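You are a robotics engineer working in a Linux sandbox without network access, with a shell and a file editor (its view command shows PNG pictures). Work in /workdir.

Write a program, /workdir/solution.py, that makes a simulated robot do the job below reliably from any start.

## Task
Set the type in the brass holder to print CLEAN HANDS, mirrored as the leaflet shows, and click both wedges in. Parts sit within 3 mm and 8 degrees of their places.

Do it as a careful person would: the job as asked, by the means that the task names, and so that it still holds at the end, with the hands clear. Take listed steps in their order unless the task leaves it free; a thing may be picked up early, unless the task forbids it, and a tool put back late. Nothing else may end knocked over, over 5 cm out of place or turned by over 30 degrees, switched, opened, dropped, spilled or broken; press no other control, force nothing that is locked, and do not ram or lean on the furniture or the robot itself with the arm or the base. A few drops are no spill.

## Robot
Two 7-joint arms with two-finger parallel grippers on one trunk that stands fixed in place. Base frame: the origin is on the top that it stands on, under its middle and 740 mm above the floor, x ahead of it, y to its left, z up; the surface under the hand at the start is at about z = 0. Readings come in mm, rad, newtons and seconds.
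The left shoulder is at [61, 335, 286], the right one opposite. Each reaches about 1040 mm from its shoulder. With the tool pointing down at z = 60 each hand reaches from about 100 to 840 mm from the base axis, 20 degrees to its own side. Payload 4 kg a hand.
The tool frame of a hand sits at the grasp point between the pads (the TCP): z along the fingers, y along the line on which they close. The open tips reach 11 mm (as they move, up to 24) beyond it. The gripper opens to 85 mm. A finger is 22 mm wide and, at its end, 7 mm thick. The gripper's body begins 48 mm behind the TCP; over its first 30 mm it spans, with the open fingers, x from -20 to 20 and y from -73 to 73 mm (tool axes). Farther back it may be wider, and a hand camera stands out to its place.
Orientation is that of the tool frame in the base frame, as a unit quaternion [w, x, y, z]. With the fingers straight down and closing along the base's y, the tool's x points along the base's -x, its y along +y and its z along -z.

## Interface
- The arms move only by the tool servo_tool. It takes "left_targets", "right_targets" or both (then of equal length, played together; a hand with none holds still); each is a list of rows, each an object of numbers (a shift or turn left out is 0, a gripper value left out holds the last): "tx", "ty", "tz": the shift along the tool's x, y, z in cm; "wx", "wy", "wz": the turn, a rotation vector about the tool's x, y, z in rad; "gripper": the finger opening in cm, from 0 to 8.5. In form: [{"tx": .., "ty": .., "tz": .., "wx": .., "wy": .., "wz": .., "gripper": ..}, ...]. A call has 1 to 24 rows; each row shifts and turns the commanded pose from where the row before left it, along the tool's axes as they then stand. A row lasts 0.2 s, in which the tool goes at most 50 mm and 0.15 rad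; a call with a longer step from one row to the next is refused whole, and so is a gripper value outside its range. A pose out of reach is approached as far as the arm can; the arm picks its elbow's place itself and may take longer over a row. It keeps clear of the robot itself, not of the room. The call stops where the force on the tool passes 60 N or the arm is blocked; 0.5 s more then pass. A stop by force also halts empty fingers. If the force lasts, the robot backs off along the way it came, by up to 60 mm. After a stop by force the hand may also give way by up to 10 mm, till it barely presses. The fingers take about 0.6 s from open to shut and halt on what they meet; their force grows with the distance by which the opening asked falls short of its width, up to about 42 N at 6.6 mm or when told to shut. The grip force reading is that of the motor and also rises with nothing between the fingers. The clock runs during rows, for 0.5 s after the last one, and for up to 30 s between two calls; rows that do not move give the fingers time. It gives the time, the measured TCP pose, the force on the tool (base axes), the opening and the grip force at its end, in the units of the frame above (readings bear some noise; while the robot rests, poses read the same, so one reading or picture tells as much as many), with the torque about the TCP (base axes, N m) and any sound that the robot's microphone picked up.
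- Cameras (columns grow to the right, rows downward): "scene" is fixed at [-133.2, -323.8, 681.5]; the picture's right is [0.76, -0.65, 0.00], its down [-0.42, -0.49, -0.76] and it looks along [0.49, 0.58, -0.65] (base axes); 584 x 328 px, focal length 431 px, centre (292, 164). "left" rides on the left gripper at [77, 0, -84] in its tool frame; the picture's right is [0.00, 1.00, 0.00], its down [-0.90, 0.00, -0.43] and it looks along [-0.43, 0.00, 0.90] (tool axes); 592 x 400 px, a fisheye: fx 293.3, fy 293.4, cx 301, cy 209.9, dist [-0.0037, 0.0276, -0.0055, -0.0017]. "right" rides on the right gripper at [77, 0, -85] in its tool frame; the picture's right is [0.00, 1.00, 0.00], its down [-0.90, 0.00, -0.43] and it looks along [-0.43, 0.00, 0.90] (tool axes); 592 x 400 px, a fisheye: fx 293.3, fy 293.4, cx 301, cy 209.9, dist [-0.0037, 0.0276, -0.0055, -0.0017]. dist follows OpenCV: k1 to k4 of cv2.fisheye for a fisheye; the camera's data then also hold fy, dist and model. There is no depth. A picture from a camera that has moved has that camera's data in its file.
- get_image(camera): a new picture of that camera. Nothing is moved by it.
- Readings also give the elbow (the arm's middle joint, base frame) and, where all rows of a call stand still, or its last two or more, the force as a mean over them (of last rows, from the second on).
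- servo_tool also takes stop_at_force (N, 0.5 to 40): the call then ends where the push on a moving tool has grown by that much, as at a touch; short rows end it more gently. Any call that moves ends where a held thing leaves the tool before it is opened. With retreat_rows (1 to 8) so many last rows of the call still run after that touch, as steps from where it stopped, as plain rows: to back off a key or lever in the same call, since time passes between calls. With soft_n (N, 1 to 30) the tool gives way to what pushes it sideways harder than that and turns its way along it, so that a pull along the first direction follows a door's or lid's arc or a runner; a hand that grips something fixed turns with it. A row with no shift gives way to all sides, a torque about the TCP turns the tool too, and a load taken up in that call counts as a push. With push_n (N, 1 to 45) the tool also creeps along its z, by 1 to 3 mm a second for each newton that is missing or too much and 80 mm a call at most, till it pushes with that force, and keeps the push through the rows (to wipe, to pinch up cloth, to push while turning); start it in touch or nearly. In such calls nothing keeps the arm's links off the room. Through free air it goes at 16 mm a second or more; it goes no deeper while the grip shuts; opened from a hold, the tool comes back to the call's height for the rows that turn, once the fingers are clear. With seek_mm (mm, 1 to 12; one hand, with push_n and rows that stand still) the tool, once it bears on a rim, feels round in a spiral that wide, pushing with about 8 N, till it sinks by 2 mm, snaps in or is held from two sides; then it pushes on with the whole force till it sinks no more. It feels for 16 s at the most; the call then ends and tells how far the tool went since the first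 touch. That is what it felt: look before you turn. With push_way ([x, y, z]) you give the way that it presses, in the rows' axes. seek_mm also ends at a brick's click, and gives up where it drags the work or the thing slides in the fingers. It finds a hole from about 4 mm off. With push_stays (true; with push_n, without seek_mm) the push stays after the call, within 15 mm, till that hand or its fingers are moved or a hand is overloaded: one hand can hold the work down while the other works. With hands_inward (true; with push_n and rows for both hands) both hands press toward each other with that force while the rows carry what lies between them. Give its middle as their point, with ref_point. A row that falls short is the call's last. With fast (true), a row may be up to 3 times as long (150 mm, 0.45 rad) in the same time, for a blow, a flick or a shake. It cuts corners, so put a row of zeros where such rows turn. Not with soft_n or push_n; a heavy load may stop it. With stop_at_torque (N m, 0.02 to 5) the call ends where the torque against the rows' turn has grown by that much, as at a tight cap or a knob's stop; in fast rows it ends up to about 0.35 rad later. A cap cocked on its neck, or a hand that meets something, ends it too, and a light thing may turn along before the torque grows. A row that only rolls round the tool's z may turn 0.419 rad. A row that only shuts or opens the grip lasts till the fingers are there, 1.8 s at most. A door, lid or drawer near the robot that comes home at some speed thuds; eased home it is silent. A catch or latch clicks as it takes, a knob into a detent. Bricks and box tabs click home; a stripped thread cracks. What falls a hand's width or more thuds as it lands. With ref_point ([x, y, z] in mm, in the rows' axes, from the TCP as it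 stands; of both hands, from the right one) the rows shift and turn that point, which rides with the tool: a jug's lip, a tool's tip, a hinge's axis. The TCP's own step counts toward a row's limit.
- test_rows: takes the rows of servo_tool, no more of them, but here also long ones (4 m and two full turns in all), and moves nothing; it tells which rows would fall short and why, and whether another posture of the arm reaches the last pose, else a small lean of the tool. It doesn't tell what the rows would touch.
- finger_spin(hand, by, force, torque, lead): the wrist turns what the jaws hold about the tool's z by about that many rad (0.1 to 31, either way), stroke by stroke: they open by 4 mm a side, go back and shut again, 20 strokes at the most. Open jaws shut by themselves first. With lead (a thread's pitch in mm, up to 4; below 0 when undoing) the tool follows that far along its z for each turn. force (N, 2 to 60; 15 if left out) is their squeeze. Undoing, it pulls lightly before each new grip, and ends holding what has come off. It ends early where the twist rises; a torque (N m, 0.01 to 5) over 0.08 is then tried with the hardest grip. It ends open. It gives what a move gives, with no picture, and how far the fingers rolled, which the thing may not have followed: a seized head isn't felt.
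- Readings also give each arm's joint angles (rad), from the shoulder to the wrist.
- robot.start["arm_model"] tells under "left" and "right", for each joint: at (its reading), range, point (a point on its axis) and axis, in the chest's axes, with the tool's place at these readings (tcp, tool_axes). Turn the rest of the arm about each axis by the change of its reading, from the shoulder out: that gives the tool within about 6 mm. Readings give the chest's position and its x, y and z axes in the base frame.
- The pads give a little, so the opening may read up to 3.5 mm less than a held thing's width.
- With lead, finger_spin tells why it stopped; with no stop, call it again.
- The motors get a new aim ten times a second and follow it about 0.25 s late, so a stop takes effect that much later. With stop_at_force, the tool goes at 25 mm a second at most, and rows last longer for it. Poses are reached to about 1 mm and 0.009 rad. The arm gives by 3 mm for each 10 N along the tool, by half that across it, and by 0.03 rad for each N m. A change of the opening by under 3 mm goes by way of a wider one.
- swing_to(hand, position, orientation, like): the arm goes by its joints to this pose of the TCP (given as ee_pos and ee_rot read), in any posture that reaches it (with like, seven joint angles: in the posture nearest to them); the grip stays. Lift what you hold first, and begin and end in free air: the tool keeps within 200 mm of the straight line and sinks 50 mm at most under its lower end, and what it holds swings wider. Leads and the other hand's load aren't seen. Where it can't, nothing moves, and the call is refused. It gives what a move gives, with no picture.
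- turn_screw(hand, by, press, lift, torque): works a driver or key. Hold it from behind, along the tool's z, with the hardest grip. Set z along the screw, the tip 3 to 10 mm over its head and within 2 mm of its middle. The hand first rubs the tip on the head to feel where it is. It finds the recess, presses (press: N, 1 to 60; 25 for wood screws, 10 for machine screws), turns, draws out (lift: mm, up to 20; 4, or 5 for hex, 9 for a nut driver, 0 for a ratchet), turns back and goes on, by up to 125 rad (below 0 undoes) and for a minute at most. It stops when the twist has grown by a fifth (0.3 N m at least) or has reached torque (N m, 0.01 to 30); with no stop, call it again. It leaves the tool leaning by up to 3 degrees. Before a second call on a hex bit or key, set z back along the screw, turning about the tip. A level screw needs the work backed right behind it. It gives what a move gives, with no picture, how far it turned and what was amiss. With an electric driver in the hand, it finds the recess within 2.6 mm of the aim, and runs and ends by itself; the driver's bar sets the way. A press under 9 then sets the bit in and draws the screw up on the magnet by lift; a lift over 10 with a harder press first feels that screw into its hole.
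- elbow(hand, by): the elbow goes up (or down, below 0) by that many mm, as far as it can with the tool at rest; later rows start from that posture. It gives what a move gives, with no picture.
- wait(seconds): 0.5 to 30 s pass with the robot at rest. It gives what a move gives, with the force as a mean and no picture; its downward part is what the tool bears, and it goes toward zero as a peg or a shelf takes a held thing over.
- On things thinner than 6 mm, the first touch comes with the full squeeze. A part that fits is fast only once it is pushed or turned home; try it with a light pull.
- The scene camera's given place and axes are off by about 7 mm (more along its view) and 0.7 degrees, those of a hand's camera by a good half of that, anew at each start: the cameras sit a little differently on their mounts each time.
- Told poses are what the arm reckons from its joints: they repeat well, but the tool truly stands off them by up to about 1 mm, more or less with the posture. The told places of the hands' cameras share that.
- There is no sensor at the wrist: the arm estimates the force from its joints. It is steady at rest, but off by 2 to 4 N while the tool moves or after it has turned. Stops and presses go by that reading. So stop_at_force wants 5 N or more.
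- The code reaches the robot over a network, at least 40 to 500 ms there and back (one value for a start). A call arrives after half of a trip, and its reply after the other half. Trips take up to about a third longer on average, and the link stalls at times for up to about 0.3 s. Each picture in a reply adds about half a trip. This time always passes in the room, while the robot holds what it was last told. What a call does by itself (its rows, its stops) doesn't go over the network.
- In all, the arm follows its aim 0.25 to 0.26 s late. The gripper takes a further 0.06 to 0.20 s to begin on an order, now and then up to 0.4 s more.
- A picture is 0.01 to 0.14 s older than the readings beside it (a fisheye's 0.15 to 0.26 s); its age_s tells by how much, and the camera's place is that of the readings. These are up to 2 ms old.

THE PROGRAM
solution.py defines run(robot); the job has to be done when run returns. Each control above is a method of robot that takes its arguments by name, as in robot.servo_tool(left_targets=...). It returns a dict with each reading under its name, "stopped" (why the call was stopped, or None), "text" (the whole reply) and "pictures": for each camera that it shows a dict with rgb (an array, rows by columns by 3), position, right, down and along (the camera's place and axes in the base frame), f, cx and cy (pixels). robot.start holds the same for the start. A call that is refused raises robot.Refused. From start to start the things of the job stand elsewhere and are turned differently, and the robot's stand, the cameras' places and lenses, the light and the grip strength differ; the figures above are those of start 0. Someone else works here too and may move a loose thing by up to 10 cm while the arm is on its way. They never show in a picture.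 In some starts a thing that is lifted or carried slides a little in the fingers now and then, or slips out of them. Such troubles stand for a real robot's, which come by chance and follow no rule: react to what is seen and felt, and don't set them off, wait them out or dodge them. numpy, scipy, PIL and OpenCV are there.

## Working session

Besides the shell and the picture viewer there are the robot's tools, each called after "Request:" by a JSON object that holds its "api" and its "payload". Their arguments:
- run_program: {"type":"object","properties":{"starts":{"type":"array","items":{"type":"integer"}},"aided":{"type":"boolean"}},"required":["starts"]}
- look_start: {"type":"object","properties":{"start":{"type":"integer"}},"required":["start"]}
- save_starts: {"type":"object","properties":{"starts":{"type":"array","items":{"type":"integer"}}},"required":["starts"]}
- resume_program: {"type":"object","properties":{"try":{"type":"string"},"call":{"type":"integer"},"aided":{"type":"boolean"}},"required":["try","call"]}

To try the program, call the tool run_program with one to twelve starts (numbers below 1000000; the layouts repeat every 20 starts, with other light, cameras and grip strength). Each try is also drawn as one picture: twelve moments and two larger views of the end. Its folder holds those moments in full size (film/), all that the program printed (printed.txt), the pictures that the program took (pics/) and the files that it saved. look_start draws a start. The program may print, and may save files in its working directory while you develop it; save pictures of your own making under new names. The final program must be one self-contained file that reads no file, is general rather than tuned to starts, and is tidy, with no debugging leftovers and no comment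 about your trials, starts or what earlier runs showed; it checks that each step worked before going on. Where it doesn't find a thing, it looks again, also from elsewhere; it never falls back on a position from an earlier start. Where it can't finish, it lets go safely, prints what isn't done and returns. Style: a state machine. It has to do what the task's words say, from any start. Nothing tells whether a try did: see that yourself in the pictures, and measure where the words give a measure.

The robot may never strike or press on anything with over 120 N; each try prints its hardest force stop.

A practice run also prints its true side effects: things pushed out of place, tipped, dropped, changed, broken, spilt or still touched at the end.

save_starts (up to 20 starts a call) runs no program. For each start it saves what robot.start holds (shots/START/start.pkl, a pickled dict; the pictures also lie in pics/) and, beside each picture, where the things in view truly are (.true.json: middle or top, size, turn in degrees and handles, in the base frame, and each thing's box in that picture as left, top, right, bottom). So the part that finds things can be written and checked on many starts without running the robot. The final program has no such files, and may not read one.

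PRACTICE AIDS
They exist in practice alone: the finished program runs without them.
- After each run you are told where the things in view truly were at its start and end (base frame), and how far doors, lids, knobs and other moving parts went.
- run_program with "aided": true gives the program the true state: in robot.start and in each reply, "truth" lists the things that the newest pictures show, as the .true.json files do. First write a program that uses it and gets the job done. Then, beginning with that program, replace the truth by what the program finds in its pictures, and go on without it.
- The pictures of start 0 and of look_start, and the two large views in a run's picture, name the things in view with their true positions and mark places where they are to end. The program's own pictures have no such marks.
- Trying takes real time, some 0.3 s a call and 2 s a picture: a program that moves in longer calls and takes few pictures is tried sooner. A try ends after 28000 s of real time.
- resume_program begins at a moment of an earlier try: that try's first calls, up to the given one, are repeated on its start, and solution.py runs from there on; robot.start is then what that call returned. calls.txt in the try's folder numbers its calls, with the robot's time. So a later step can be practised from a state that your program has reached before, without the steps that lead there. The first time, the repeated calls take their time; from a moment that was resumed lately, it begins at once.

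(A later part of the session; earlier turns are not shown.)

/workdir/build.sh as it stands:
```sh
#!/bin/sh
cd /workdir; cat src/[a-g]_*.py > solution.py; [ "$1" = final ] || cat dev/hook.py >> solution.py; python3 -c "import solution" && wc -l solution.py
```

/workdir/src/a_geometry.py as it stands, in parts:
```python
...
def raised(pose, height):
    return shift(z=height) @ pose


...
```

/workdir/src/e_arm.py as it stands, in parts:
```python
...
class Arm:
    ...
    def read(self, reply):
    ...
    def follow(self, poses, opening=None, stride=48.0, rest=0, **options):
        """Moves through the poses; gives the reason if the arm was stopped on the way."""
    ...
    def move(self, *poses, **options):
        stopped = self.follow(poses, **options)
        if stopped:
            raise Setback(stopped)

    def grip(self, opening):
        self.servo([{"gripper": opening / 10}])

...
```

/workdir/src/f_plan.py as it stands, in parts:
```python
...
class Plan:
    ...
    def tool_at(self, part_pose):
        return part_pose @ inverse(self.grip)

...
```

```bash
cd /workdir && cat src/b_models.py src/c_vision.py dev/hook.py dev/sum.sh dev/lib.py
```

```text
# ---------------------------------------------------------------- what the things look like

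@dataclass
class Outline:
    """Edges of a thing as rows of points, and spots on it that bear its telling colour."""
    points: np.ndarray      # edge, point, xyz
    faces: np.ndarray       # edge, the two faces that meet there, their normals
    spots: np.ndarray = None
    spot_normals: np.ndarray = None
    colour: str = None


def prism_edges(profile, half_y, piece=25.0):
    """Edges of a convex x-z profile (anticlockwise) drawn out along y, cut into short pieces."""
    corners = np.array([(x, 0.0, z) for x, z in profile])
    sides = np.roll(corners, -1, 0) - corners
    normals = np.cross(sides, (0, -1, 0)) / norm(sides, axis=1, keepdims=True)
    across = np.array([0.0, 1.0, 0.0])
    lines = []
    for i, corner in enumerate(corners):
        lines.append((corner - across * half_y, corner + across * half_y, normals[i - 1], normals[i]))
        for sign in (-1, 1):
            start = corner + sign * across * half_y
            lines.append((start, start + sides[i], normals[i], sign * across))
    edges = []
    for start, end, *faces in lines:
        pieces = int(np.ceil(norm(end - start) / piece))
        for i in range(pieces):
            fractions = (i + np.linspace(0.12, 0.88, 7)) / pieces
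            edges.append((start + fractions[:, None] * (end - start), np.array(faces)))
    return edges


def box_edges(half, low, high):
    return prism_edges([(-half[0], low), (half[0], low), (half[0], high), (-half[0], high)], half[1])


def side_spots(half, heights):
    """Spots and their normals round the four sides of a box."""
    spots = []
    for axis, sign, along, z in itertools.product((0, 1), (-1, 1), (-0.6, 0.0, 0.6), heights):
        spot, normal = np.array([0.0, 0.0, z]), np.zeros(3)
        spot[axis], spot[1 - axis], normal[axis] = sign * half[axis], along * half[1 - axis], sign
        spots.append((spot, normal))
    return spots


def make_outline(edges, spots=(), colour=None):
    return Outline(*map(np.array, zip(*edges)), *map(np.array, zip(*spots)), colour=colour)


def block_outline():
    wood = box_edges(HALF["block"], -HALF["block"][2], WOOD_TOP)
    for _, faces in wood:   # the pad hides the wood's far top edges
        if faces[:, 2].max() > 0.5:
            faces[:] = faces[faces[:, 2].argmin()]
    pad = [edge for edge in box_edges(PAD_HALF, WOOD_TOP, PAD_TOP) if edge[1][:, 2].max() > 0.5]
    return make_outline(wood + pad, side_spots(PAD_HALF, [(WOOD_TOP + PAD_TOP) / 2]), "pink")


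def wedge_outline():
    x, y, z = HALF["wedge"]
    edges = prism_edges([(-3.8, -z), (3.8, -z), (x, -3), (5.7, z), (-5.7, z), (-x, -3)], y)
    top = [(np.array([a, b, z]), np.array([0.0, 0.0, 1.0])) for a in (-4, 4) for b in (-7, 0, 7)]
    return make_outline(edges, side_spots(HALF["wedge"], (-3, 3, 8)) + top, "blue")


def holder_outline():
    """The holder's frame lies in the middle of its top."""
    rims = [(points + (0, y, 0), np.array([(0.0, 0.0, 1.0)] * 2))
            for points, faces in box_edges(SLOT_HALF, -SLOT_DEPTH, 0.0) if faces[:, 2].max() > 0.5 for y in SLOT_Y]
    return make_outline(box_edges(HOLDER_HALF, -2 * HOLDER_HALF[2], 0.0) + rims)


OUTLINES = {"block": block_outline(), "wedge": wedge_outline(), "holder": holder_outline()}


def arc(x, y, rx, ry, start, end):
    angles = np.radians(np.linspace(start, end, 13))
    return list(zip(x + rx * np.cos(angles), y + ry * np.sin(angles)))


# The letters as they stand on the type, mirrored, as lines of a round pen.
STROKES = {
    "A": [[(-4.6, -5.8), (0, 5.8), (4.6, -5.8)], [(-3.1, -2.0), (3.1, -2.0)]],
    "C": [arc(-0.5, 0, 4.9, 5.8, -130, 130)],
    "D": [[(3.9, -5.8), (3.9, 5.8)] + arc(1.2, 0, 5.3, 5.8, 90, 270) + [(3.9, -5.8)]],
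    "E": [[(-3.5, 5.8), (3.5, 5.8), (3.5, -5.8), (-3.5, -5.8)], [(3.5, 0), (-2.4, 0)]],
    "H": [[(-4, -5.8), (-4, 5.8)], [(4, -5.8), (4, 5.8)], [(-4, 0), (4, 0)]],
    "L": [[(3.5, 5.8), (3.5, -5.8), (-3.5, -5.8)]],
    "N": [[(-4, 5.8), (-4, -5.8), (4, 5.8), (4, -5.8)]],
    "S": [arc(0, 2.9, 3.5, 2.9, 153, -90) + arc(0, -2.9, 3.5, 2.9, 90, 333)],
    "T": [[(-4.6, 5.8), (4.6, 5.8)], [(0, 5.8), (0, -5.8)]],
    "Y": [[(-4.4, 5.8), (0, 0), (4.4, 5.8)], [(0, 0), (0, -5.8)]],
    "heart": [arc(-2.9, 2.4, 2.2, 2.2, 0, 220) + [(0, -4.0)] + arc(2.9, 2.4, 2.2, 2.2, -40, 180)],
}
GLYPHS = tuple(STROKES)
FACE_POINTS = grid(span(6, 1), span(7, 1), [GLYPH_MID])


def glyph_pattern(name, softness):
    """The face's brightness at the face points, with zero mean and unit length."""
    scale, middle = 10, 140
    canvas = np.ones((2 * middle + 1,) * 2, np.float32)
    lines = [np.round(np.array(line) * scale + middle).astype(np.int32) for line in STROKES[name]]
    cv2.polylines(canvas, lines, False, 0.0, 22)
    if name == "heart":
        cv2.fillPoly(canvas, lines, 0.0)
    column, row = (FACE_POINTS[:, :2] * scale + middle).astype(int).T
    pattern = cv2.GaussianBlur(canvas, (0, 0), softness * scale)[row, column]
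    pattern -= pattern.mean()
    return pattern / norm(pattern)


PATTERNS = {softness: np.array([glyph_pattern(name, softness) for name in GLYPHS]) for softness in (0.6, 0.9, 1.2)}


# ---------------------------------------------------------------- pictures

def blur(image, sigma):
    return cv2.GaussianBlur(image, (0, 0), sigma)


def sample(image, pixels):
    rows = np.ascontiguousarray(pixels, np.float32).reshape(-1, 2)
    count = len(rows)
    rows = np.resize(rows, (-(-count // 1024), 1024, 2))
    values = cv2.remap(image, rows, None, cv2.INTER_LINEAR)
    return values.reshape((-1,) + image.shape[2:])[:count].reshape(pixels.shape[:-1] + image.shape[2:])


class View:
    """A hand camera's picture, with its place and the channels that the fits work on."""

    def __init__(self, picture, tool, opening, load, correction):
        self.tool, self.opening, self.load = tool, opening, load
        self.told = moved_to(np.eye(4), picture["position"])
        axes = np.array([picture["right"], picture["down"], picture["along"]]).T
        self.told[:3, :3] = Rotation.from_matrix(axes).as_matrix()
        self.focal = np.array([picture["f"], picture["fy"]])
        self.centre = np.array([picture["cx"], picture["cy"]])
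        self.lens = picture["dist"]
        rgb = np.asarray(picture["rgb"], np.float32)
        self.red = np.log(blur(rgb[..., 0], 0.6) + 20)
        self.bright = blur(rgb[..., 1], 1.0) > 24
        self.correct(correction)
        self._split_colours(rgb)
        light = blur(rgb.mean(2), 12)[..., None] + 15
        channels = rgb @ np.float32([[0.2, 1, 0], [0.2, -1, -1], [0.2, 0, 1]]) / light
        self.slopes = {}
        for sigma in (0.9, 2.0):
            smooth = blur(channels, sigma) * (sigma + 0.6)
            self.slopes[sigma] = np.dstack([np.gradient(smooth, axis=axis) for axis in (1, 0)])

    def correct(self, correction):
        """Sets the camera's offset on its mount, and with it which pixels the hand leaves clear."""
        self.eye = self.told @ correction
        rows, columns = np.indices(self.red.shape)
        clear = (np.hypot(columns - self.centre[0], rows - self.centre[1]) < 315).astype(np.uint8)
        boxes = [grid(*zip(low, high)) for low, high in hand_boxes(self.opening)[:11]]
        if self.load is not None:
            boxes.append(carry(self.load, corners_of(HALF["block"] + 2)))
        for corners in boxes:
            cv2.fillConvexPoly(clear, cv2.convexHull(self.project(carry(self.tool, corners)).astype(np.int32)), 0)
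        self.clear = cv2.erode(clear, np.ones((5, 5)), borderValue=0).astype(np.float32)
        self.lit = self.clear * self.bright

    def _split_colours(self, rgb):
        """Two hues that are zero on the mat, whatever the light and the camera's cast."""
        logs = np.log(blur(rgb, 1.0) + 6)
        blue = logs[..., 2] - logs[..., 1]
        pink = logs[..., 0] - logs[..., 1] + blue / 2
        lit = self.lit > 0
        on_mat = lit & (pink < np.percentile(pink[lit], 6) + 0.1)
        self.pink = pink - np.median(pink[on_mat])
        self.blue = blue - np.median(blue[on_mat])
        self.colours = {"pink": np.clip((self.pink - 0.47) / 0.15, 0, 1),
                        "blue": np.clip((self.blue - 0.3) / 0.15, 0, 1)}

    def project(self, points):
        local = ((points - place_of(self.eye)) @ self.eye[:3, :3]).astype(np.float32)
        off_axis = np.hypot(local[..., 0], local[..., 1]) + 1e-6
        angle = np.arctan2(off_axis, local[..., 2])
        return local[..., :2] * (self._bend(angle) * angle / off_axis)[..., None] * self.focal + self.centre

    def _bend(self, angle):
        square = np.minimum(angle, 1.4) ** 2
        k = self.lens
        return 1 + square * (k[0] + square * (k[1] + square * (k[2] + square * k[3])))

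    def point_at(self, pixel, height):
        """Where the ray through a pixel meets a level plane."""
        flat = (np.asarray(pixel) - self.centre) / self.focal
        angle = radius = norm(flat) + 1e-9
        for _ in range(8):
            angle = radius / self._bend(angle)
        ray = self.eye[:3, :3] @ np.append(flat * np.sin(angle) / radius, np.cos(angle))
        return place_of(self.eye) + ray * (height - self.eye[2, 3]) / min(ray[2], -1e-3)

    def sees(self, points):
        return sample(self.clear, self.project(points)) > 0.9

    def covers(self, pose, half, pixel):
        """Whether a box at this pose hides the pixel."""
        corners = self.project(carry(pose, corners_of(half))).astype(np.float32)
        return cv2.pointPolygonTest(cv2.convexHull(corners), tuple(map(float, pixel)), False) >= 0

    def patches(self):
        """Patches in the colour of a part: (colour, middle pixel, area in pixels)."""
        masks = {"pink": self.pink > 0.54, "blue": self.blue > 0.42,
                 "wood": (self.pink > 0.35) & (self.blue < blur(self.blue, 15) - 0.07)}
        for colour, mask in masks.items():
            mask = cv2.morphologyEx((mask * self.lit).astype(np.uint8), cv2.MORPH_OPEN, np.ones((2, 2)))
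            if colour == "pink":
                mask = cv2.morphologyEx(mask, cv2.MORPH_CLOSE, np.ones((5, 5)))
            _, _, stats, middles = cv2.connectedComponentsWithStats(mask)
            for area, middle in zip(stats[1:, cv2.CC_STAT_AREA], middles[1:]):
                yield colour, middle, area

    def edge_match(self, outline, poses, sigma=0.9, masked=True):
        """For each pose, from 0 to 1: how well the edges that face the camera show in the picture."""
        edges, count, _ = outline.points.shape
        pixels = self.project(carry(poses, outline.points.reshape(-1, 3))).reshape(-1, edges, count, 2)
        eye = carry(inverse(poses), place_of(self.eye)[None])
        toward = eye - outline.points[:, count // 2]
        facing = np.einsum("pek,efk->pef", toward, outline.faces).max(-1) / norm(toward, axis=-1)
        run = pixels[:, :, -1] - pixels[:, :, 0]
        length = norm(run, axis=-1) + 1e-6
        slopes = sample(self.slopes[sigma], pixels)
        shown = sample(self.clear, pixels) if masked else np.ones(pixels.shape[:-1])
        slopes = (slopes * shown[..., None]).sum(2) / (shown.sum(2)[..., None] + 0.5)
        step = norm(slopes[..., :3] * run[..., 1:] - slopes[..., 3:] * run[..., :1], axis=-1) / length
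        weight = np.clip(facing / 0.12, 0, 1) * length * shown.mean(2)
        return (weight * step / (step + 0.08)).sum(1) / (weight.sum(1) + 10)

    def colour_match(self, outline, poses):
        """For each pose: the share of the spots facing the camera that bear their colour."""
        toward = carry(inverse(poses), place_of(self.eye)[None]) - outline.spots
        weight = np.clip((toward * outline.spot_normals).sum(-1) / norm(toward, axis=-1), 0, 0.4)
        found = sample(self.colours[outline.colour], self.project(carry(poses, outline.spots)))
        return (weight * found).sum(1) / (weight.sum(1) + 0.3)

    def glyph_match(self, poses):
        """For each pose and glyph: its correlation with the picture of the block's face."""
        face = sample(self.red, self.project(carry(poses, FACE_POINTS)))
        face -= face.mean(1, keepdims=True)
        pixel_size = norm(place_of(poses[0]) - place_of(self.eye)) / self.focal[0]
        patterns = PATTERNS[min(PATTERNS, key=lambda softness: abs(softness - 1.4 * pixel_size))]
        return face @ patterns.T / (norm(face, axis=1, keepdims=True) + 0.1)


# ---------------------------------------------------------------- fitting poses to pictures

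def climb(score, spread, rounds=12, count=100):
    """The parameters, starting from zero, at which score is best: a cross-entropy search."""
    random = np.random.default_rng(0)
    spread = np.asarray(spread, float)
    middle, shape = np.zeros(len(spread)), np.eye(len(spread))
    for _ in range(rounds):
        trials = random.multivariate_normal(middle, shape, count)
        trials[0] = middle
        best = trials[np.argsort(-score(trials * spread))[:count // 7]]
        shape = 0.25 * shape + 0.75 * (best - middle).T @ (best - middle) / len(best)
        middle = best.mean(0)
    return middle * spread


def nudge(steps):
    return shift(*steps.T[:3]) @ turn(*steps.T[3:])


def refine(score, pose, spread, axes=np.eye(4), stiffness=0.0, **effort):
    """Improves a pose by shifts and turns along the given axes; spread sizes each of the six."""
    pivot = moved_to(axes, place_of(pose))
    rest = inverse(pivot) @ pose
    give = np.maximum(spread, 1e-9)
    steps = climb(lambda s: score(pivot @ nudge(s) @ rest) - stiffness * ((s / give) ** 2).sum(1), spread, **effort)
    pose = pivot @ nudge(steps) @ rest
    return pose, float(score(pose[None])[0])


def fit_holder(views, guess, reach, rise=0):
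    """The holder within reach of a guess (and within rise of its height): (pose, match)."""
    def score(poses, sigma=0.9):
        return np.mean([view.edge_match(OUTLINES["holder"], poses, sigma) for view in views], 0)

    level = moved_to(guess, np.append(guess[:2, 3], HOLDER_TOP))
    layers = [level @ poses_round((0, 0, z), reach, 2.5, [yaw]) for z, yaw in grid(span(rise, 5), span(reach / 3, 2))]
    pose = np.concatenate(layers)[np.concatenate([score(layer, 2.0) for layer in layers]).argmax()]
    pose, _ = refine(lambda poses: score(poses, 2.0), pose, [1, 1, 0.5 + rise / 6, 0, 0, 1], rounds=6, count=56)
    return refine(score, pose, [0.5, 0.5, 0.6, 0, 0, 0.4], rounds=8, count=70)


def calibrate(views, guess):
    """From views round the holder: the camera's offset on its mount, the holder's pose, and the match."""
    seen = [fit_holder([view], guess, 16, 15)[0] for view in views]
    rows = np.vstack([np.hstack([-view.told[:3, :3], np.eye(3)[:, :2]]) for view in views])
    told = np.hstack([place_of(pose) - (0, 0, HOLDER_TOP) for pose in seen])
    rough = least_squares(lambda x: rows @ x - told, np.r_[0, 0, 0, guess[:2, 3]], loss="soft_l1").x
    holder = moved_to(seen[0], np.append(rough[3:], HOLDER_TOP))
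    spread = np.array([3, 3, 6, 0.4, 0.4, 0.4, 3, 3, 1.5])
    total = np.r_[rough[:3], np.zeros(6)]

    def holder_at(steps):
        return shift(*steps.T[6:8]) @ holder @ turn(z=steps.T[8])

    def score(steps, sigma):
        steps = total + steps
        undo = inverse(nudge(steps[:, :6]))
        match = [view.edge_match(OUTLINES["holder"], view.eye @ undo @ inverse(view.told) @ holder_at(steps), sigma)
                 for view in views]
        return np.mean(match, 0) - 2e-4 * ((steps / spread)[:, :6] ** 2).sum(1)

    for sigma, scale in ((2.0, 0.5), (0.9, 0.25)):
        total = total + climb(lambda steps: score(steps, sigma), spread * scale, rounds=20, count=180)
    return nudge(total[:6]), holder_at(total), float(score(np.zeros((1, 9)), 0.9)[0])


def likeness(views, kind, poses, sigma=0.9, masked=True):
    outline = OUTLINES[kind]
    return np.mean([view.edge_match(outline, poses, sigma, masked) + 0.3 * view.colour_match(outline, poses)
                    for view in views], 0)


def part_score(views, kind, name, masked=True):
    """The score for poses of a part; a block's glyph counts where its name is known."""
    def score(poses):
        glyph = name in GLYPHS and np.mean([view.glyph_match(poses)[:, GLYPHS.index(name)] for view in views], 0)
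        return likeness(views, kind, poses, masked=masked) + 0.5 * glyph

    return score


def poses_round(place, reach, step, yaws):
    """Level poses on a grid about a place."""
    x, y, yaw = grid(span(reach, step), span(reach, step), yaws).T
    return shift(place[0] + x, place[1] + y, place[2]) @ turn(z=yaw)


def best_views(views, place, count=3):
    """The nearest views that show the place free of the fingers."""
    margin = place + np.array([(0, 0, 0), (9, 0, 0), (-9, 0, 0), (0, 9, 0), (0, -9, 0)])
    showing = sorted((norm(place_of(view.eye) - place), i) for i, view in enumerate(views) if view.sees(margin).all())
    return [views[i] for distance, i in showing[:count] if distance < 1.35 * showing[0][0]]


def top_view(views, test, height):
    """The level rectangle round the largest area that passes a colour test: (pose, half sizes)."""
    xs, ys = np.arange(0, 750, 3.0), np.arange(-650, 750, 3.0)
    points = grid(xs, ys, [height])
    passed, shown = np.zeros(len(points)), np.zeros(len(points))
    for view in views:
        pixels = view.project(points)
        weight = sample(view.lit, pixels) * (100 / norm(points - place_of(view.eye), axis=1)) ** 4
        passed += weight * sample(test(view).astype(np.float32), pixels)
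        shown += weight
    mask = ndimage.binary_opening((passed > 0.5 * shown + 1e-4).reshape(len(xs), len(ys)), iterations=1)
    labels, count = ndimage.label(ndimage.binary_closing(mask, iterations=2))
    if not count:
        return None, np.zeros(2)
    largest = labels.ravel() == 1 + np.bincount(labels.ravel())[1:].argmax()
    (x, y), (length, width), yaw = cv2.minAreaRect(points[largest, :2].astype(np.float32))
    if length < width:
        length, width, yaw = width, length, yaw + 90
    return shift(x, y, height) @ turn(z=yaw), np.array([length, width]) / 2


import pickle as _pk, time as _tm
np.set_printoptions(suppress=True,linewidth=200)
_n=[0]; _truth=[None]; _job=[None]
def _show(T): return np.round(np.r_[place_of(T),rotation_vector(T)],1)
def _name(t):
    n=t['name'].split()
    return 'heart' if n[0]=='heart' else 'wedge' if n[1]=='wedge' else 'holder' if 'holder' in n else 'mat' if 'mat' in n else n[1].upper()
def _look(self):
    rep=self.robot.get_image(camera=self.side); pic=rep['pictures'][self.side]; _truth[0]=rep.get('truth'); j=_job[0]
    _pk.dump(dict(pic=pic,tool=self.tool,opening=self.opening,corr=self.correction,cam=self.side,truth=rep.get('truth'),tag=j._state,holder=j.scene.holder,mat=(j.scene.mat,j.scene.mat_half),
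      loose=[(p.kind,p.pose,p.name) for p in j.scene.loose],seated=[(p.kind,p.pose,p.name) for p in j.scene.seated],
      plan=j.plan and (j.plan.part.kind,j.plan.part.name,j.plan.grip,j.plan.part.pose),holding=self.load is not None,load=self.load),open(f'v_{_n[0]:03d}.pkl','wb'))
    print('    pic',_n[0],self.side,j._state); _n[0]+=1
    return View(pic,self.tool,self.opening,self.load,self.correction)
Arm.look=_look
_read=Arm.read
def _rd(self,reply):
    r=_read(self,reply); self._t=reply['time']; self.force=np.array(reply[self.side+'_wrist_force']); self.joints=np.degrees(reply[self.side+'_joint angles']); self._el=np.round(reply[self.side+'_elbow']).astype(int)
    extra=[l for l in reply['text'].split('\n') if l.strip() and not l.startswith(('left_','right_','time','chest','truth','left joints','right joints'))]
    if extra and reply['time']>0: print('    !!',self.side,reply['time'],' | '.join(extra)[:330])
    return r
Arm.read=_rd
_follow=Arm.follow
def _fl(self,poses,**k):
    r=_follow(self,poses,**k); g=poses[-1]
    print('    mv',self.side[0],round(self._t,1),place_of(g).round(1),'e',(place_of(self.tool)-place_of(g)).round(1),rotation_vector(self.tool@inverse(g)).round(1),'F',self.force.round(),'w',self.opening,*(('j',self.joints.round().astype(int),np.round(self.posture(self.tool)),'el',self._el) if len(poses)>2 else ()))
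    return r
Arm.follow=_fl
_can=Arm.can_follow
def _cf(self,poses):
    r=_can(self,poses)
    if not r:
        kept = poses
        print('    TEST',self.side,_show(self.aim),_show(poses[-1]),self.joints.round(),self.robot.test_rows(**{self.side + "_targets": rows_between(self.aim, kept, 4000.0)})['text'][:600])
    return r
Arm.can_follow=_cf
_mh=measure_held
def measure_held(view,part):
    grip=view.load; r=_mh(view,part); d=r[0]@inverse(grip)
    print('    held d',(place_of(r[0])-place_of(grip)).round(2),rotation_vector(d).round(1),'match',round(r[1],2),'holder',_show(_job[0].scene.holder)); _near(place_of(view.tool@r[0]))
    return r
def _near(p):
    if _truth[0]:
        t=min(_truth[0],key=lambda t:norm(p-t['centre'])); print('      truth',_name(t),t['centre'],t['yaw'],t['tilt'],'est-true',(p-t['centre']).round(1))
def _wrap(nm):
    f=getattr(Job,nm)
    def g(self,*a):
        _job[0]=self; self._state=nm; p=self.part; t=_tm.process_time()
        _save(self,nm); print('STATE',nm,'call',_calls[0],'t',round(self.arm._t),len(self.scene.seated),p and (p.name,p.place.round().tolist()))
        r=f(self,*a); t=_tm.process_time()-t
        if t>3: print('    cpu',round(t,1))
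        if nm in('survey','search','recover','relocate') and self.scene.mat is not None:
            print('    mat',_show(self.scene.mat),self.scene.mat_half.round(),'holder',_show(self.scene.holder),[_show(a.correction) for a in self.arms])
            print('    loose',[(p.name,p.place.round().astype(int).tolist(),round(p.match,2)) for p in self.scene.loose],'hints',[(round(m,2),p.round().tolist()) for m,p in self.scene.hints])
        if nm in('approach','examine') and self.part: print('    part',self.part.name,_show(self.part.pose),round(self.part.match,2)); _near(self.part.place)
        return r
    g.__name__=nm; setattr(Job,nm,g)
for _s in ('begin survey choose approach examine grasp set_down bring insert lock verify finish search recover inspect give_up put_aside relocate').split():
    if hasattr(Job,_s): _wrap(_s)

_sh=Job.shows
def _shw(self,view,seat):
    r=_sh(self,view,seat); part=Part(seat.kind,self.scene.holder@seat.pose); seen=bool(best_views([view], part.place + (0, 0, 10)))
    if seen and (not r or self._state=='verify'): print('    shows',r,seat.name,self.scene.remeasure(part,view),part.name,round(part.match,2),_show(inverse(self.scene.holder@seat.pose)@part.pose))
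    return r
Job.shows=_shw
_re=Arm.raise_elbow
def _rel(self):
    a=self.elbow; t=self.tool; _re(self); print('    ELBOW',self.side,a.round(),self.elbow.round(),(place_of(self.tool)-place_of(t)).round(1))
Arm.raise_elbow=_rel
import os as _os
_calls=[0]
class _Robot:
    def __init__(s,r): s._r=r; s.start=r.start; s.Refused=r.Refused
    def __getattr__(s,k):
        f=getattr(s._r,k)
        def g(*a,**kw):
            _calls[0]+=1; return f(*a,**kw)
        return g
class _P(_pk.Pickler):
    def persistent_id(s,o):
        if isinstance(o,_Robot): return 'robot'
        if isinstance(o,type) and globals().get(o.__name__) is o and o.__name__ in('Job','Arm','Scene','Planner','Plan','Part','Seat'): return o.__name__
        if isinstance(o,itertools.cycle): return 'cycle'
        if isinstance(o,View) or callable(o) and hasattr(o,'__self__') and isinstance(o.__self__,Job): return 'none'
def _save(job,nm):
    with open(f'job_{_calls[0]:04d}.pkl','wb') as f: _P(f).dump((job,nm))
def run(robot):
    r=_Robot(robot); txt=open('/workdir/dev/resume.txt').read().split() if _os.path.exists('/workdir/dev/resume.txt') else []
    if txt and robot.start['time']>0:
        class U(_pk.Unpickler):
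            def persistent_load(s,k): return r if k=='robot' else None if k=='none' else itertools.cycle(SWEEPS[1:]+SWEEPS[:1]) if k=='cycle' else globals()[k]
        job,nm=U(open(f'/workdir/runs/{txt[0]}/job_{int(txt[1]):04d}.pkl','rb')).load(); _calls[0]=int(txt[1]); _job[0]=job
        if len(txt)>2: exec(open('/workdir/dev/'+txt[2]).read(),globals(),dict(job=job,robot=r)); 
        if len(txt)>3: nm=txt[3]
        if nm!='stop': job.first=getattr(job,nm); job.run()
    else: Job(r).run()
#!/bin/sh
for r in "$@"; do echo "== $r"; grep -E "Setback|!!|ELBOW|TEST|shows False|STATE (examine|search|recover|relocate|put_aside|set_down|finish)|Not done|type is set|Error|Traceback|loose" /workdir/runs/$r/printed.txt | grep -v "heard: snap$" | cut -c1-${W:-220}; grep -c "heard: snap" /workdir/runs/$r/printed.txt; done
import sys,pickle,time,glob
for f in sorted(glob.glob('/workdir/src/[a-g]*.py')): exec(compile(open(f).read(),f,'exec'))
def q2T(p,q):
    T=np.eye(4); T[:3,:3]=Rotation.from_quat([q[1],q[2],q[3],q[0]]).as_matrix(); T[:3,3]=p; return T
def load(d,i): return pickle.load(open(f'/workdir/runs/{d}/shot_{i:03d}.pkl','rb'))
def view(d,i,corr=np.eye(4)):
    s=load(d,i); h=s['cam']; v=View(s['pic'],q2T(s[h+'_ee_pos'],s[h+'_ee_rot']),s[h+'_width'],None,corr); v.rgb=s['pic']['rgb']; v.truth=s.get('truth'); v.s=s; return v
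def draw(v,items,centre=None,r=45,S=300,text=''):
    if centre is None: im=v.rgb.copy(); k=S/592; o=np.zeros(2); im=cv2.resize(im,None,fx=k,fy=k,interpolation=cv2.INTER_CUBIC)
    else:
        o=np.round(v.project(np.array(centre,float)))-r; k=S/(2*r)
        im=cv2.warpAffine(v.rgb,np.float32([[1,0,-o[0]],[0,1,-o[1]]]),(2*r,2*r))
        im=np.clip(im.astype(float)*230/max(1,np.percentile(im,99)),0,255).astype(np.uint8); im=cv2.resize(im,(S,S),interpolation=cv2.INTER_CUBIC)
    im=im[:,:,::-1].copy()
    for kind,T in items:
        o_=OUTLINES[kind]; eye=carry(inverse(T),place_of(v.eye)[None])[0]
        for P,F in zip(o_.points,o_.faces):
            if (F@(eye-P[3])).max()>0:
                for u in (v.project(carry(T,P))-o+.5)*k-.5: cv2.circle(im,tuple(np.round(u*16).astype(int)),16,(0,255,255),-1,cv2.LINE_AA,4)
    cv2.putText(im,text,(3,14),0,.45,(255,255,255),1); return im
def sheet(ims,cols,name='/tmp/a.png'):
    ims=list(ims)
    while len(ims)%cols: ims.append(ims[0]*0)
    cv2.imwrite(name,np.vstack([np.hstack(ims[i:i+cols]) for i in range(0,len(ims),cols)]))
def show(T): return np.round(np.r_[place_of(T),rotation_vector(T)],2)
np.set_printoptions(suppress=True,linewidth=200)
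def name(t):
    n=t['name'].split()
    return 'heart' if n[0]=='heart' else 'wedge' if n[1]=='wedge' else 'holder' if 'holder' in n else n[1].upper()
def compare(parts,truth):
    seen=set()
    for p in parts:
        t=min(truth,key=lambda t:norm(p.place[:2]-t['centre'][:2])); d=p.place-t['centre']; seen.add(id(t))
        dy=wrap(heading(p.pose[:3,0])-t['yaw']); dy=(dy+90)%180-90 if p.name in SAME_UPSIDE_DOWN else dy
        bad=norm(d)>4 or (p.standing and (p.name!=name(t) or abs(dy)>6)) or p.standing!=(t['tilt']<10)
        print('  ','BAD' if bad else '   ',p.name,name(t),p.place.round(),d.round(1),round(dy,1) if p.standing else 'lying',t['tilt'],round(p.match,2))
    for t in truth:
        if id(t) not in seen: print('   MISSED',t)
def legibility(views,poses): return np.mean([v.glyph_match(poses) for v in views],0)
def vload(d,i,corr=None):
    s=pickle.load(open(f'/workdir/runs/{d}/v_{i:03d}.pkl','rb')); v=View(s['pic'],s['tool'],s['opening'],s.get('load'),s['corr'] if corr is None else corr); v.rgb=s['pic']['rgb']; v.s=s; v.truth=s['truth']; return v
def vscene(v):
    S=Scene(); s=v.s; S.mat,S.mat_half=s['mat']; S.holder=s['holder']; S.loose=[Part(*a) for a in s['loose']]; S.seated=[Part(*a) for a in s['seated']]; return S
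```

```bash
cd /workdir && grep -n -B22 -A14 "pop" runs/011_start13/printed.txt | cut -c1-260; grep -n -B3 -A6 "pop" runs/011_start13/calls.txt | cut -c1-300; ls runs/011_start13 | head -30; grep -l pop runs/*/printed.txt
```

```text
225-STATE approach call 226 t 308 6 ('wedge', [443.0, 197.0, 16.0])
226-    mv l 311.5 [448.6 199.4  76.9] e [ 0.7  0.2 -0.9] [-0.6  0.3 -0.2] F [1. 1. 1.] w 31.2 j [  2  35 -23 111  21  38 -55] [  36. -146.] el [300 329 631]
227-    pic 40 left approach
228-    part wedge [ 441.8  197.8   16.    -0.    -0.  -163.3] 0.87
229-      truth wedge [444.0, 197.0, 16.0] 16.0 0 est-true [-2.2  0.8  0. ]
230-STATE grasp call 229 t 312 6 ('wedge', [442.0, 198.0, 16.0])
231-    mv l 313.3 [447.9 199.7  58.4] e [-0.2  0.1  0.3] [ 0.5 -0.2  0.2] F [1. 1. 1.] w 31.2
232-    mv l 315.1 [447.9 199.7  42.4] e [0.1 0.2 0.1] [-0.1 -0.1  0.3] F [ 1. -0.  0.] w 31.2
233-    mv l 319.2 [448.  199.8  86.2] e [-0.7  0.   0.5] [-0.  -0.1  0.1] F [-0.  1. -1.] w 17.9
234-STATE bring call 233 t 319 6 ('wedge', [442.0, 198.0, 16.0])
235-    mv l 322.4 [364.1 120.7  86.3] e [-0.8  0.   0.4] [ 0.4 -0.  -0.1] F [-2. -0. -1.] w 17.9 j [  5  35 -41 118  36  41 -16] [  34. -199.] el [297 315 633]
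236-    mv l 324.7 [322.4  81.1  86.2] e [ 0.  -0.   0.2] [-0.1  0.1 -0.1] F [-1.  1. -2.] w 17.9 j [  8  38 -51 119  44  44   4] [  33. -227.] el [316 303 619]
237-    pic 41 left bring
238-    held d [1.32 0.36 0.39] [ 0.  -0.6  0.1] match 0.85 holder [302.7 136.3  21.7  -0.   -0.  -90.1]
239-      truth wedge [323.0, 84.0, 60.0] -91.0 0 est-true [-1.   2.  -1.2]
240-STATE insert call 238 t 325 6 ('wedge', [442.0, 198.0, 16.0])
241-    mv l 326.6 [323.   83.6  78.3] e [0.4 0.5 0.4] [ 0.   0.1 -0.1] F [-1.  1. -2.] w 17.9
242-    mv l 328.4 [323.   83.6  62.3] e [ 0.6 -0.1  0. ] [-0.  -0.   0.2] F [-0.  0.  1.] w 17.9
243-    mv l 330.8 [323.   83.6  51.3] e [ 0.5 -0.5 -0.2] [-0.  -0.   0.2] F [-0. -0.  1.] w 17.9
244-STATE lock call 241 t 331 6 ('wedge', [442.0, 198.0, 16.0])
245-    !! left 332.5 heard: snap
246-    mv l 332.5 [323.   83.6  47.3] e [ 0.5 -0.4  1.6] [ 0.  -0.1  0.1] F [2. 0. 4.] w 17.9
247:    !! left 334.3 heard: pop
248-    mv l 335.8 [323.3  83.4  71.1] e [-0.5  0.7 -0.9] [-0.1  0.  -0.2] F [ 0. -0.  0.] w 25.9
249-STATE choose call 244 t 336 7 ('wedge', [442.0, 198.0, 16.0])
250-STATE approach call 244 t 336 7 ('S', [428.0, -105.0, 18.0])
251-    mv l 339.1 [345.8 210.3 146.6] e [0.4 0.4 0.2] [-0.3 -0.1  0.3] F [ 0. -1.  0.] w 25.9 j [-13  19 -43 124  19  43 -23] [  41. -178.] el [191 367 684]
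252-    mv l 342.2 [368.6 336.8 222.2] e [0.2 0.  0.3] [-0.1 -0.1 -0.3] F [0. 0. 0.] w 25.9 j [-24   8 -25 116   3  57 -56] [  57. -128.] el [105 357 703]
253-    mv l 344.5 [380. 400. 260.] e [ 1.3 -0.6 -0.2] [0.  0.2 0.2] F [1. 0. 0.] w 25.9 j [-27   7 -16 109   2  65 -80] [  65. -102.] el [101 357 704]
254-    mv r 347.5 [ 426.1 -108.8   76.9] e [2.  1.1 1.1] [ 0.3  0.  -0.3] F [ 0. -0. -2.] w 31.2 j [ 57  38  39 109 -34  45  62] [  38. -150.] el [ 209 -111  613]
255-    pic 42 right approach
256-    part S [ 427.  -105.7   18.    -0.    -0.  -117.8] 0.95
257-      truth S [427.0, -104.0, 18.0] -118.0 0 est-true [-0.  -1.7  0. ]
258-STATE grasp call 253 t 348 7 ('S', [427.0, -106.0, 18.0])
259-    mv r 349.4 [ 424.9 -109.6   58.9] e [ 0.4 -0.5  0.7] [-0.1  0.1  0. ] F [ 0. -0.  0.] w 31.2
260-    mv r 351.1 [ 424.9 -109.6   42.9] e [ 0.3  0.1 -0.5] [-0.1  0.1  0. ] F [ 0.  0. -0.] w 31.2
261-    mv r 355.1 [ 425.1 -109.5   84.6] e [-0.4  0.4  0.9] [ 0.1 -0.4 -0.1] F [-0.  1.  2.] w 17.9
calls.txt
film
film.png
job_0000.pkl
job_0002.pkl
job_0080.pkl
job_0083.pkl
job_0087.pkl
job_0092.pkl
job_0098.pkl
job_0101.pkl
job_0104.pkl
job_0108.pkl
job_0111.pkl
job_0117.pkl
job_0120.pkl
job_0127.pkl
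job_0131.pkl
job_0136.pkl
job_0142.pkl
job_0145.pkl
job_0148.pkl
job_0152.pkl
job_0157.pkl
job_0163.pkl
job_0166.pkl
job_0175.pkl
job_0179.pkl
job_0186.pkl
job_0192.pkl
runs/011_start13/printed.txt
```

```bash
cd /workdir && for r in 010_start0 010_start1 011_start10 011_start13 011_start14 011_start4; do echo == $r; grep -A6 "STATE lock" runs/$r/printed.txt | grep -v "STATE [ci]" | cut -c1-200; done; ls runs; ls runs/011_start13 | grep -v pkl
```

```text
== 010_start0
STATE lock call 257 t 337 6 ('wedge', [458.0, 197.0, 16.0])
    !! right 338.8 heard: snap
    mv r 338.8 [323.4  80.7  47. ] e [ 0.4 -1.2  1. ] [ 0.   0.2 -0. ] F [ 0. -4.  3.] w 17.8
    mv r 342.2 [323.6  80.1  71.1] e [-0.1  0.5 -0.4] [ 0.   0.1 -0. ] F [-1.  0.  0.] w 25.5
STATE approach call 260 t 342 7 ('S', [234.0, 189.0, 18.0])
    mv r 344.4 [236.5 185.9  76.9] e [-0.2  0.6 -0.9] [-0.2 -0.2 -0. ] F [0. 0. 1.] w 30.8 j [ 79  46  13  83 -12  52  64] [  52. -125.] el [125 -35 578]
--
STATE lock call 499 t 645 13 ('wedge', [254.0, -83.0, 16.0])
    !! right 646.8 heard: snap
    mv r 646.8 [283.5  81.2  47.2] e [ 0.6 -0.8  1.6] [0.1 0.1 0.2] F [-2. -4.  4.] w 17.8
    mv r 649.9 [283.8  80.8  71.1] e [-0.1  0.1 -0.5] [ 0.  -0.3  0.1] F [ 0. -2. -1.] w 25.9
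    mv r 651.5 [302.4 125.   95. ] e [-0.4  0.8 -0.9] [ 0.   0.2 -0.3] F [-1. -1.  1.] w 30.8
== 010_start1
STATE lock call 272 t 345 6 ('wedge', [477.0, 134.0, 16.0])
    !! right 346.8 heard: snap
    mv r 346.8 [323.9 -17.9  46.8] e [ 0.2 -0.4  1.7] [ 0.2  0.2 -0.1] F [ 0. -1.  5.] w 17.9
    mv r 350.2 [324.  -18.1  71.5] e [-0.  -0.2 -0.7] [-0.4 -0.  -0. ] F [-0. -1. -0.] w 25.5
STATE approach call 275 t 350 7 ('S', [365.0, 42.0, 18.0])
    mv r 353.3 [352.4  28.   75.7] e [ 0.   0.5 -0.6] [-0.1 -0.  -0.1] F [-1.  0. -0.] w 30.8 j [ 83  47  53 102 -44  55   6] [  42. -213.] el [104 -22 569]
--
STATE lock call 493 t 616 13 ('wedge', [217.0, 182.0, 16.0])
    !! right 617.0 heard: snap
    mv r 617.0 [284.  -19.   47.1] e [ 0.1 -1.   1.6] [0.2 0.1 0.1] F [ 0. -3.  2.] w 17.9
    mv r 620.1 [284.  -19.5  71.2] e [-0.4  1.1  0.3] [ 0.2 -0.   0.2] F [-0.  1. -1.] w 26.0
    mv r 621.7 [304.2  25.   95. ] e [ 1.  -0.2 -0.7] [-0.2  0.   0. ] F [ 1. -1.  0.] w 30.8
== 011_start10
STATE lock call 261 t 317 6 ('wedge', [208.0, 205.0, 16.0])
    !! right 318.8 heard: snap
    mv r 318.8 [273.7 -69.4  46.6] e [ 0.2 -0.6  2.2] [0.  0.2 0.1] F [-1. -4.  5.] w 17.9
    mv r 322.1 [273.8 -69.7  71.4] e [-0.   1.  -1.3] [0.  0.1 0.1] F [-1. -1. -2.] w 25.9
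STATE examine call 264 t 322 7 (None, [122.0, 71.0, 8.0])
    mv r 325.2 [156.1  53.4  74.7] e [-0.1  0.2 -1.3] [-0.3 -0.1  0. ] F [ 2.  0. -2.] w 30.7 j [ 56  36 -15 109  -6  41  81] [ 43. -88.] el [ 202 -129  627]
--
STATE lock call 574 t 699 13 ('wedge', [336.0, 296.0, 16.0])
    !! left 700.3 heard: snap
    mv l 700.3 [233.4 -69.7  47.5] e [ 0.2 -0.7  0.7] [ 0.5 -0.1 -0.1] F [-1.  0.  3.] w 17.9
    mv l 702.8 [233.5 -70.1  71.1] e [ 0.5  0.4 -0.4] [ 0.2 -0.  -0.1] F [-2. -0.  1.] w 25.9
    mv l 704.5 [253.1  39.6 100. ] e [-0.1  0.7 -0.3] [-0.  -0.2  0. ] F [-2. -1.  0.] w 85.1 j [ 18  36 -54 120  42  45  -9] [  34. -213.] el [293 261 629]
== 011_start13
STATE lock call 241 t 331 6 ('wedge', [442.0, 198.0, 16.0])
    !! left 332.5 heard: snap
    mv l 332.5 [323.   83.6  47.3] e [ 0.5 -0.4  1.6] [ 0.  -0.1  0.1] F [2. 0. 4.] w 17.9
    !! left 334.3 heard: pop
    mv l 335.8 [323.3  83.4  71.1] e [-0.5  0.7 -0.9] [-0.1  0.  -0.2] F [ 0. -0.  0.] w 25.9
STATE approach call 244 t 336 7 ('S', [428.0, -105.0, 18.0])
--
STATE lock call 474 t 651 13 ('wedge', [456.0, 7.0, 16.0])
    !! left 652.6 heard: snap
    mv l 652.6 [283.6  78.1  46.5] e [ 0.4 -0.7  1.7] [ 0.  -0.1  0.2] F [-1. -1.  4.] w 17.9
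    mv l 655.8 [283.8  77.8  71.4] e [-0.   0.7 -0.8] [-0.2  0.   0.1] F [-2.  1. -2.] w 25.9
    mv l 658.5 [350.6  85.9  90.2] e [-0.1  0.2 -0.5] [ 0.3  0.2 -0.4] F [-2. -2. -1.] w 85.1 j [  57   39   36  106  -32   61 -124] [ 53. -34.] el [210 108 610]
== 011_start14
STATE lock call 304 t 366 6 ('wedge', [182.0, 132.0, 16.0])
    !! right 366.9 heard: snap
    mv r 366.9 [273.1 -22.4  46.3] e [ 0.1 -0.4  1.7] [-0.2 -0.3 -0.3] F [ 1. -3.  5.] w 18.1
    mv r 369.9 [273.1 -22.6  71.3] e [-0.3  0.  -1.5] [-0.1 -0.2 -0.1] F [ 0. -1. -2.] w 26.0
STATE examine call 307 t 370 7 (None, [124.0, -206.0, 9.0])
    mv r 373.8 [ 380. -400.  260.] e [ 0.  -0.2 -2.4] [0.3 0.2 0.2] F [-1. -2. -1.] w 26.0 j [ 21   6  37 111  -5  65 109] [ 64. -77.] el [ 111 -318  703]
--
STATE lock call 541 t 655 13 ('wedge', [341.0, 275.0, 16.0])
    !! left 656.9 heard: snap
    mv l 656.9 [233.8 -18.7  47.4] e [-0.1 -1.2  1.2] [-0.3 -0.1 -0.3] F [-1. -4.  2.] w 18.1
    mv l 659.8 [233.7 -19.3  71.4] e [-0.   1.7 -0.1] [ 0.  -0.  -0.1] F [-3.  0. -1.] w 26.0
    mv l 661.5 [253.5 -20.4 100. ] e [-0.2  0.7  0.3] [ 0.2 -0.   0.1] F [-1. -0.  1.] w 85.1
== 011_start4
STATE lock call 245 t 310 6 ('wedge', [327.0, 31.0, 16.0])
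    !! right 311.2 heard: snap
    mv r 311.2 [273.8  31.3  47. ] e [ 0.1 -0.2  1.7] [ 0.1 -0.1  0.2] F [-0. -5.  5.] w 17.9
    mv r 314.1 [273.8  31.2  71. ] e [-0.4 -0.  -1.2] [-0.1  0.3  0.1] F [ 0. -2. -0.] w 25.6
STATE approach call 248 t 314 7 ('S', [214.0, 196.0, 18.0])
    mv r 316.7 [217.5 192.9  76.9] e [-0.2  0.6 -0.3] [-0.3  0.1 -0. ] F [-1. -2. -1.] w 30.8 j [ 99  53  48  84 -42  63 -83] [  52. -294.] el [ 16   6 535]
--
STATE lock call 481 t 619 13 ('wedge', [327.0, 408.0, 16.0])
    !! left 620.6 heard: snap
    mv l 620.6 [234.6  27.9  47.1] e [-0.4 -0.9  1.2] [-0.3  0.  -0. ] F [-2. -1.  2.] w 17.9
    mv l 623.2 [234.4  27.4  71. ] e [ 0.7  0.9 -0.3] [ 0.1 -0.4 -0.1] F [ 0.  1. -0.] w 25.6
    mv l 625.9 [302.4  35.2  90.2] e [-0.1  0.4 -0.4] [0.1 0.2 0.1] F [1. 2. 2.] w 85.2 j [  43   35    2  106  -14   52 -152] [ 51. -27.] el [238 170 632]
002_start13
003_start0
004_start0
005_start0
006_start0
006_start10
006_start14
007_start0
008_start1
009_start1
010_start0
010_start1
011_start10
011_start13
011_start14
011_start4
calls.txt
film
film.png
pics
printed.txt
solution.py
```

```bash
cd /workdir && sed -n 236,250p runs/011_start13/calls.txt | cut -c1-250; cat > dev/x1.py <<'E'
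arm=job.arm; plan=job.plan
def tr(tag,arm=arm,robot=robot):
    rep=robot.get_image(camera=arm.side)
    print(tag,rep['time'],[(t['name'],t['centre'],t['yaw'],t['tilt'],{k:v for k,v in t.items() if k not in('name','centre','yaw','tilt','box','size')}) for t in rep.get('truth',[]) if 'wedge' in t['name'] or 'holder' in t['name']])
arm.read(robot.start)
base=plan.tool_at(job.slot)
arm.move(raised(base,-2),stride=1)
arm.grip(26)
tr('after release')
arm.read(robot.wait(seconds=1)); print('F',arm.force)
arm.grip(0)
for h in (0,1,2,3,4,6):
    arm.follow([raised(base,h)],stride=1,rest=2); 
tr('after pull')
for h in (2,0,-1,-2,-3):
    arm.follow([raised(base,h)],stride=1,rest=2); 
E
echo "011_start13 241 x1.py stop" > dev/resume.txt; ./build.sh
```

```text
236 322.7 s test_rows
237 324.7 s servo_tool
238 324.9 s get_image
239 326.6 s servo_tool
240 328.4 s servo_tool
241 330.8 s servo_tool
242 332.5 s servo_tool
243 334.3 s servo_tool
244 335.8 s servo_tool
245 336.2 s test_rows
246 339.1 s servo_tool
247 339.4 s test_rows
248 342.2 s servo_tool
249 342.5 s test_rows
250 344.5 s servo_tool
1641 solution.py
```

Request:
{"api": "resume_program", "payload": {"try": "011_start13", "call": 241, "aided": true}}

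```text
start 13: the program crashed; ended at 335 s after 3 calls; force stops 0; side effects: none; picture: runs/012_start13/film.png
truly, at the start (base frame, mm): heart type block middle [414.0, 124.0, 18.0], turned 160.0 degrees; letter n type block middle [258.0, -141.0, 18.0], turned -62.0 degrees; letter a type block middle [203.0, 242.0, 18.0], turned -25.0 degrees; letter e type block middle [217.0, 187.0, 18.0], turned 31.0 degrees; letter l type block middle [401.0, 202.0, 18.0], turned 64.0 degrees; letter c type block middle [456.0, 114.0, 18.0], turned 13.0 degrees; letter s type block middle [427.0, -104.0, 18.0], turned -118.0 degrees; letter d type block middle [236.0, 391.0, 18.0], turned -35.0 degrees; letter n type block middle [487.0, 153.0, 18.0], turned -145.0 degrees; letter a type block middle [216.0, 122.0, 18.0], turned 51.0 degrees; letter h type block middle [220.0, -25.0, 18.0], turned -109.0 degrees; heart type block middle [277.0, 429.0, 18.0], turned -109.0 degrees; locking wedge middle [444.0, 197.0, 16.0], turned 16.0 degrees; locking wedge middle [457.0, 7.0, 16.0], turned 95.0 degrees; letter y type block middle [398.0, 4.0, 18.0], turned -87.0 degrees; brass type holder middle [304.0, 134.0, 14.0], turned -90.0 degrees
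truly, at the end (base frame, mm): heart type block middle [324.0, 181.0, 24.0], turned -90.0 degrees; letter n type block middle [258.0, -141.0, 18.0], turned -62.0 degrees; letter a type block middle [203.0, 242.0, 18.0], turned -25.0 degrees; letter e type block middle [324.0, 133.0, 24.0], turned -90.0 degrees; letter l type block middle [324.0, 117.0, 24.0], turned -90.0 degrees; letter c type block middle [324.0, 101.0, 24.0], turned -90.0 degrees; letter s type block middle [427.0, -104.0, 18.0], turned -118.0 degrees; letter d type block middle [236.0, 391.0, 18.0], turned -35.0 degrees; letter n type block middle [324.0, 165.0, 24.0], turned -90.0 degrees; letter a type block middle [324.0, 149.0, 24.0], turned -90.0 degrees; letter h type block middle [220.0, -25.0, 18.0], turned -109.0 degrees; locking wedge middle [324.0, 86.0, 22.0], turned -90.0 degrees; locking wedge middle [457.0, 7.0, 16.0], turned 95.0 degrees; brass type holder middle [304.0, 134.0, 14.0], turned -90.0 degrees; green work mat middle [359.0, 134.0, 3.0], turned -90.0 degrees; letter y type block middle [398.0, 4.0, 18.0], turned -87.0 degrees
    !! left 332.5 heard: snap
    mv l 332.5 [323.   83.6  47.3] e [ 0.7 -0.4  1.7] [ 0.1 -0.2  0.2] F [2. 0. 4.] w 17.9
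    !! left 334.3 heard: pop
Traceback (most recent call last):
  File "solution.py", line 1638, in run
    if len(txt)>2: exec(open('/workdir/dev/'+txt[2]).read(),globals(),dict(job=job,robot=r));
                   ~~~~^^^^^^^^^^^^^^^^^^^^^^^^^^^^^^^^^^^^^^^^^^^^^^^^^^^^^^^^^^^^^^^^^^^^^
  File "<string>", line 9, in <module>
  File "<string>", line 4, in tr
KeyError: 'time'
```

```bash
cd /workdir && sed -i "s/rep\['time'\],//" dev/x1.py && sed -i 's/exec(open(.\/workdir\/dev\/.+txt\[2\]).read(),globals(),dict(job=job,robot=r))/exec(open("\/workdir\/dev\/"+txt[2]).read(),dict(globals(),job=job,robot=r))/' dev/hook.py && grep -n "exec(" dev/hook.py && ./build.sh
```

```text
96:        if len(txt)>2: exec(open("/workdir/dev/"+txt[2]).read(),dict(globals(),job=job,robot=r)); 
1641 solution.py
```

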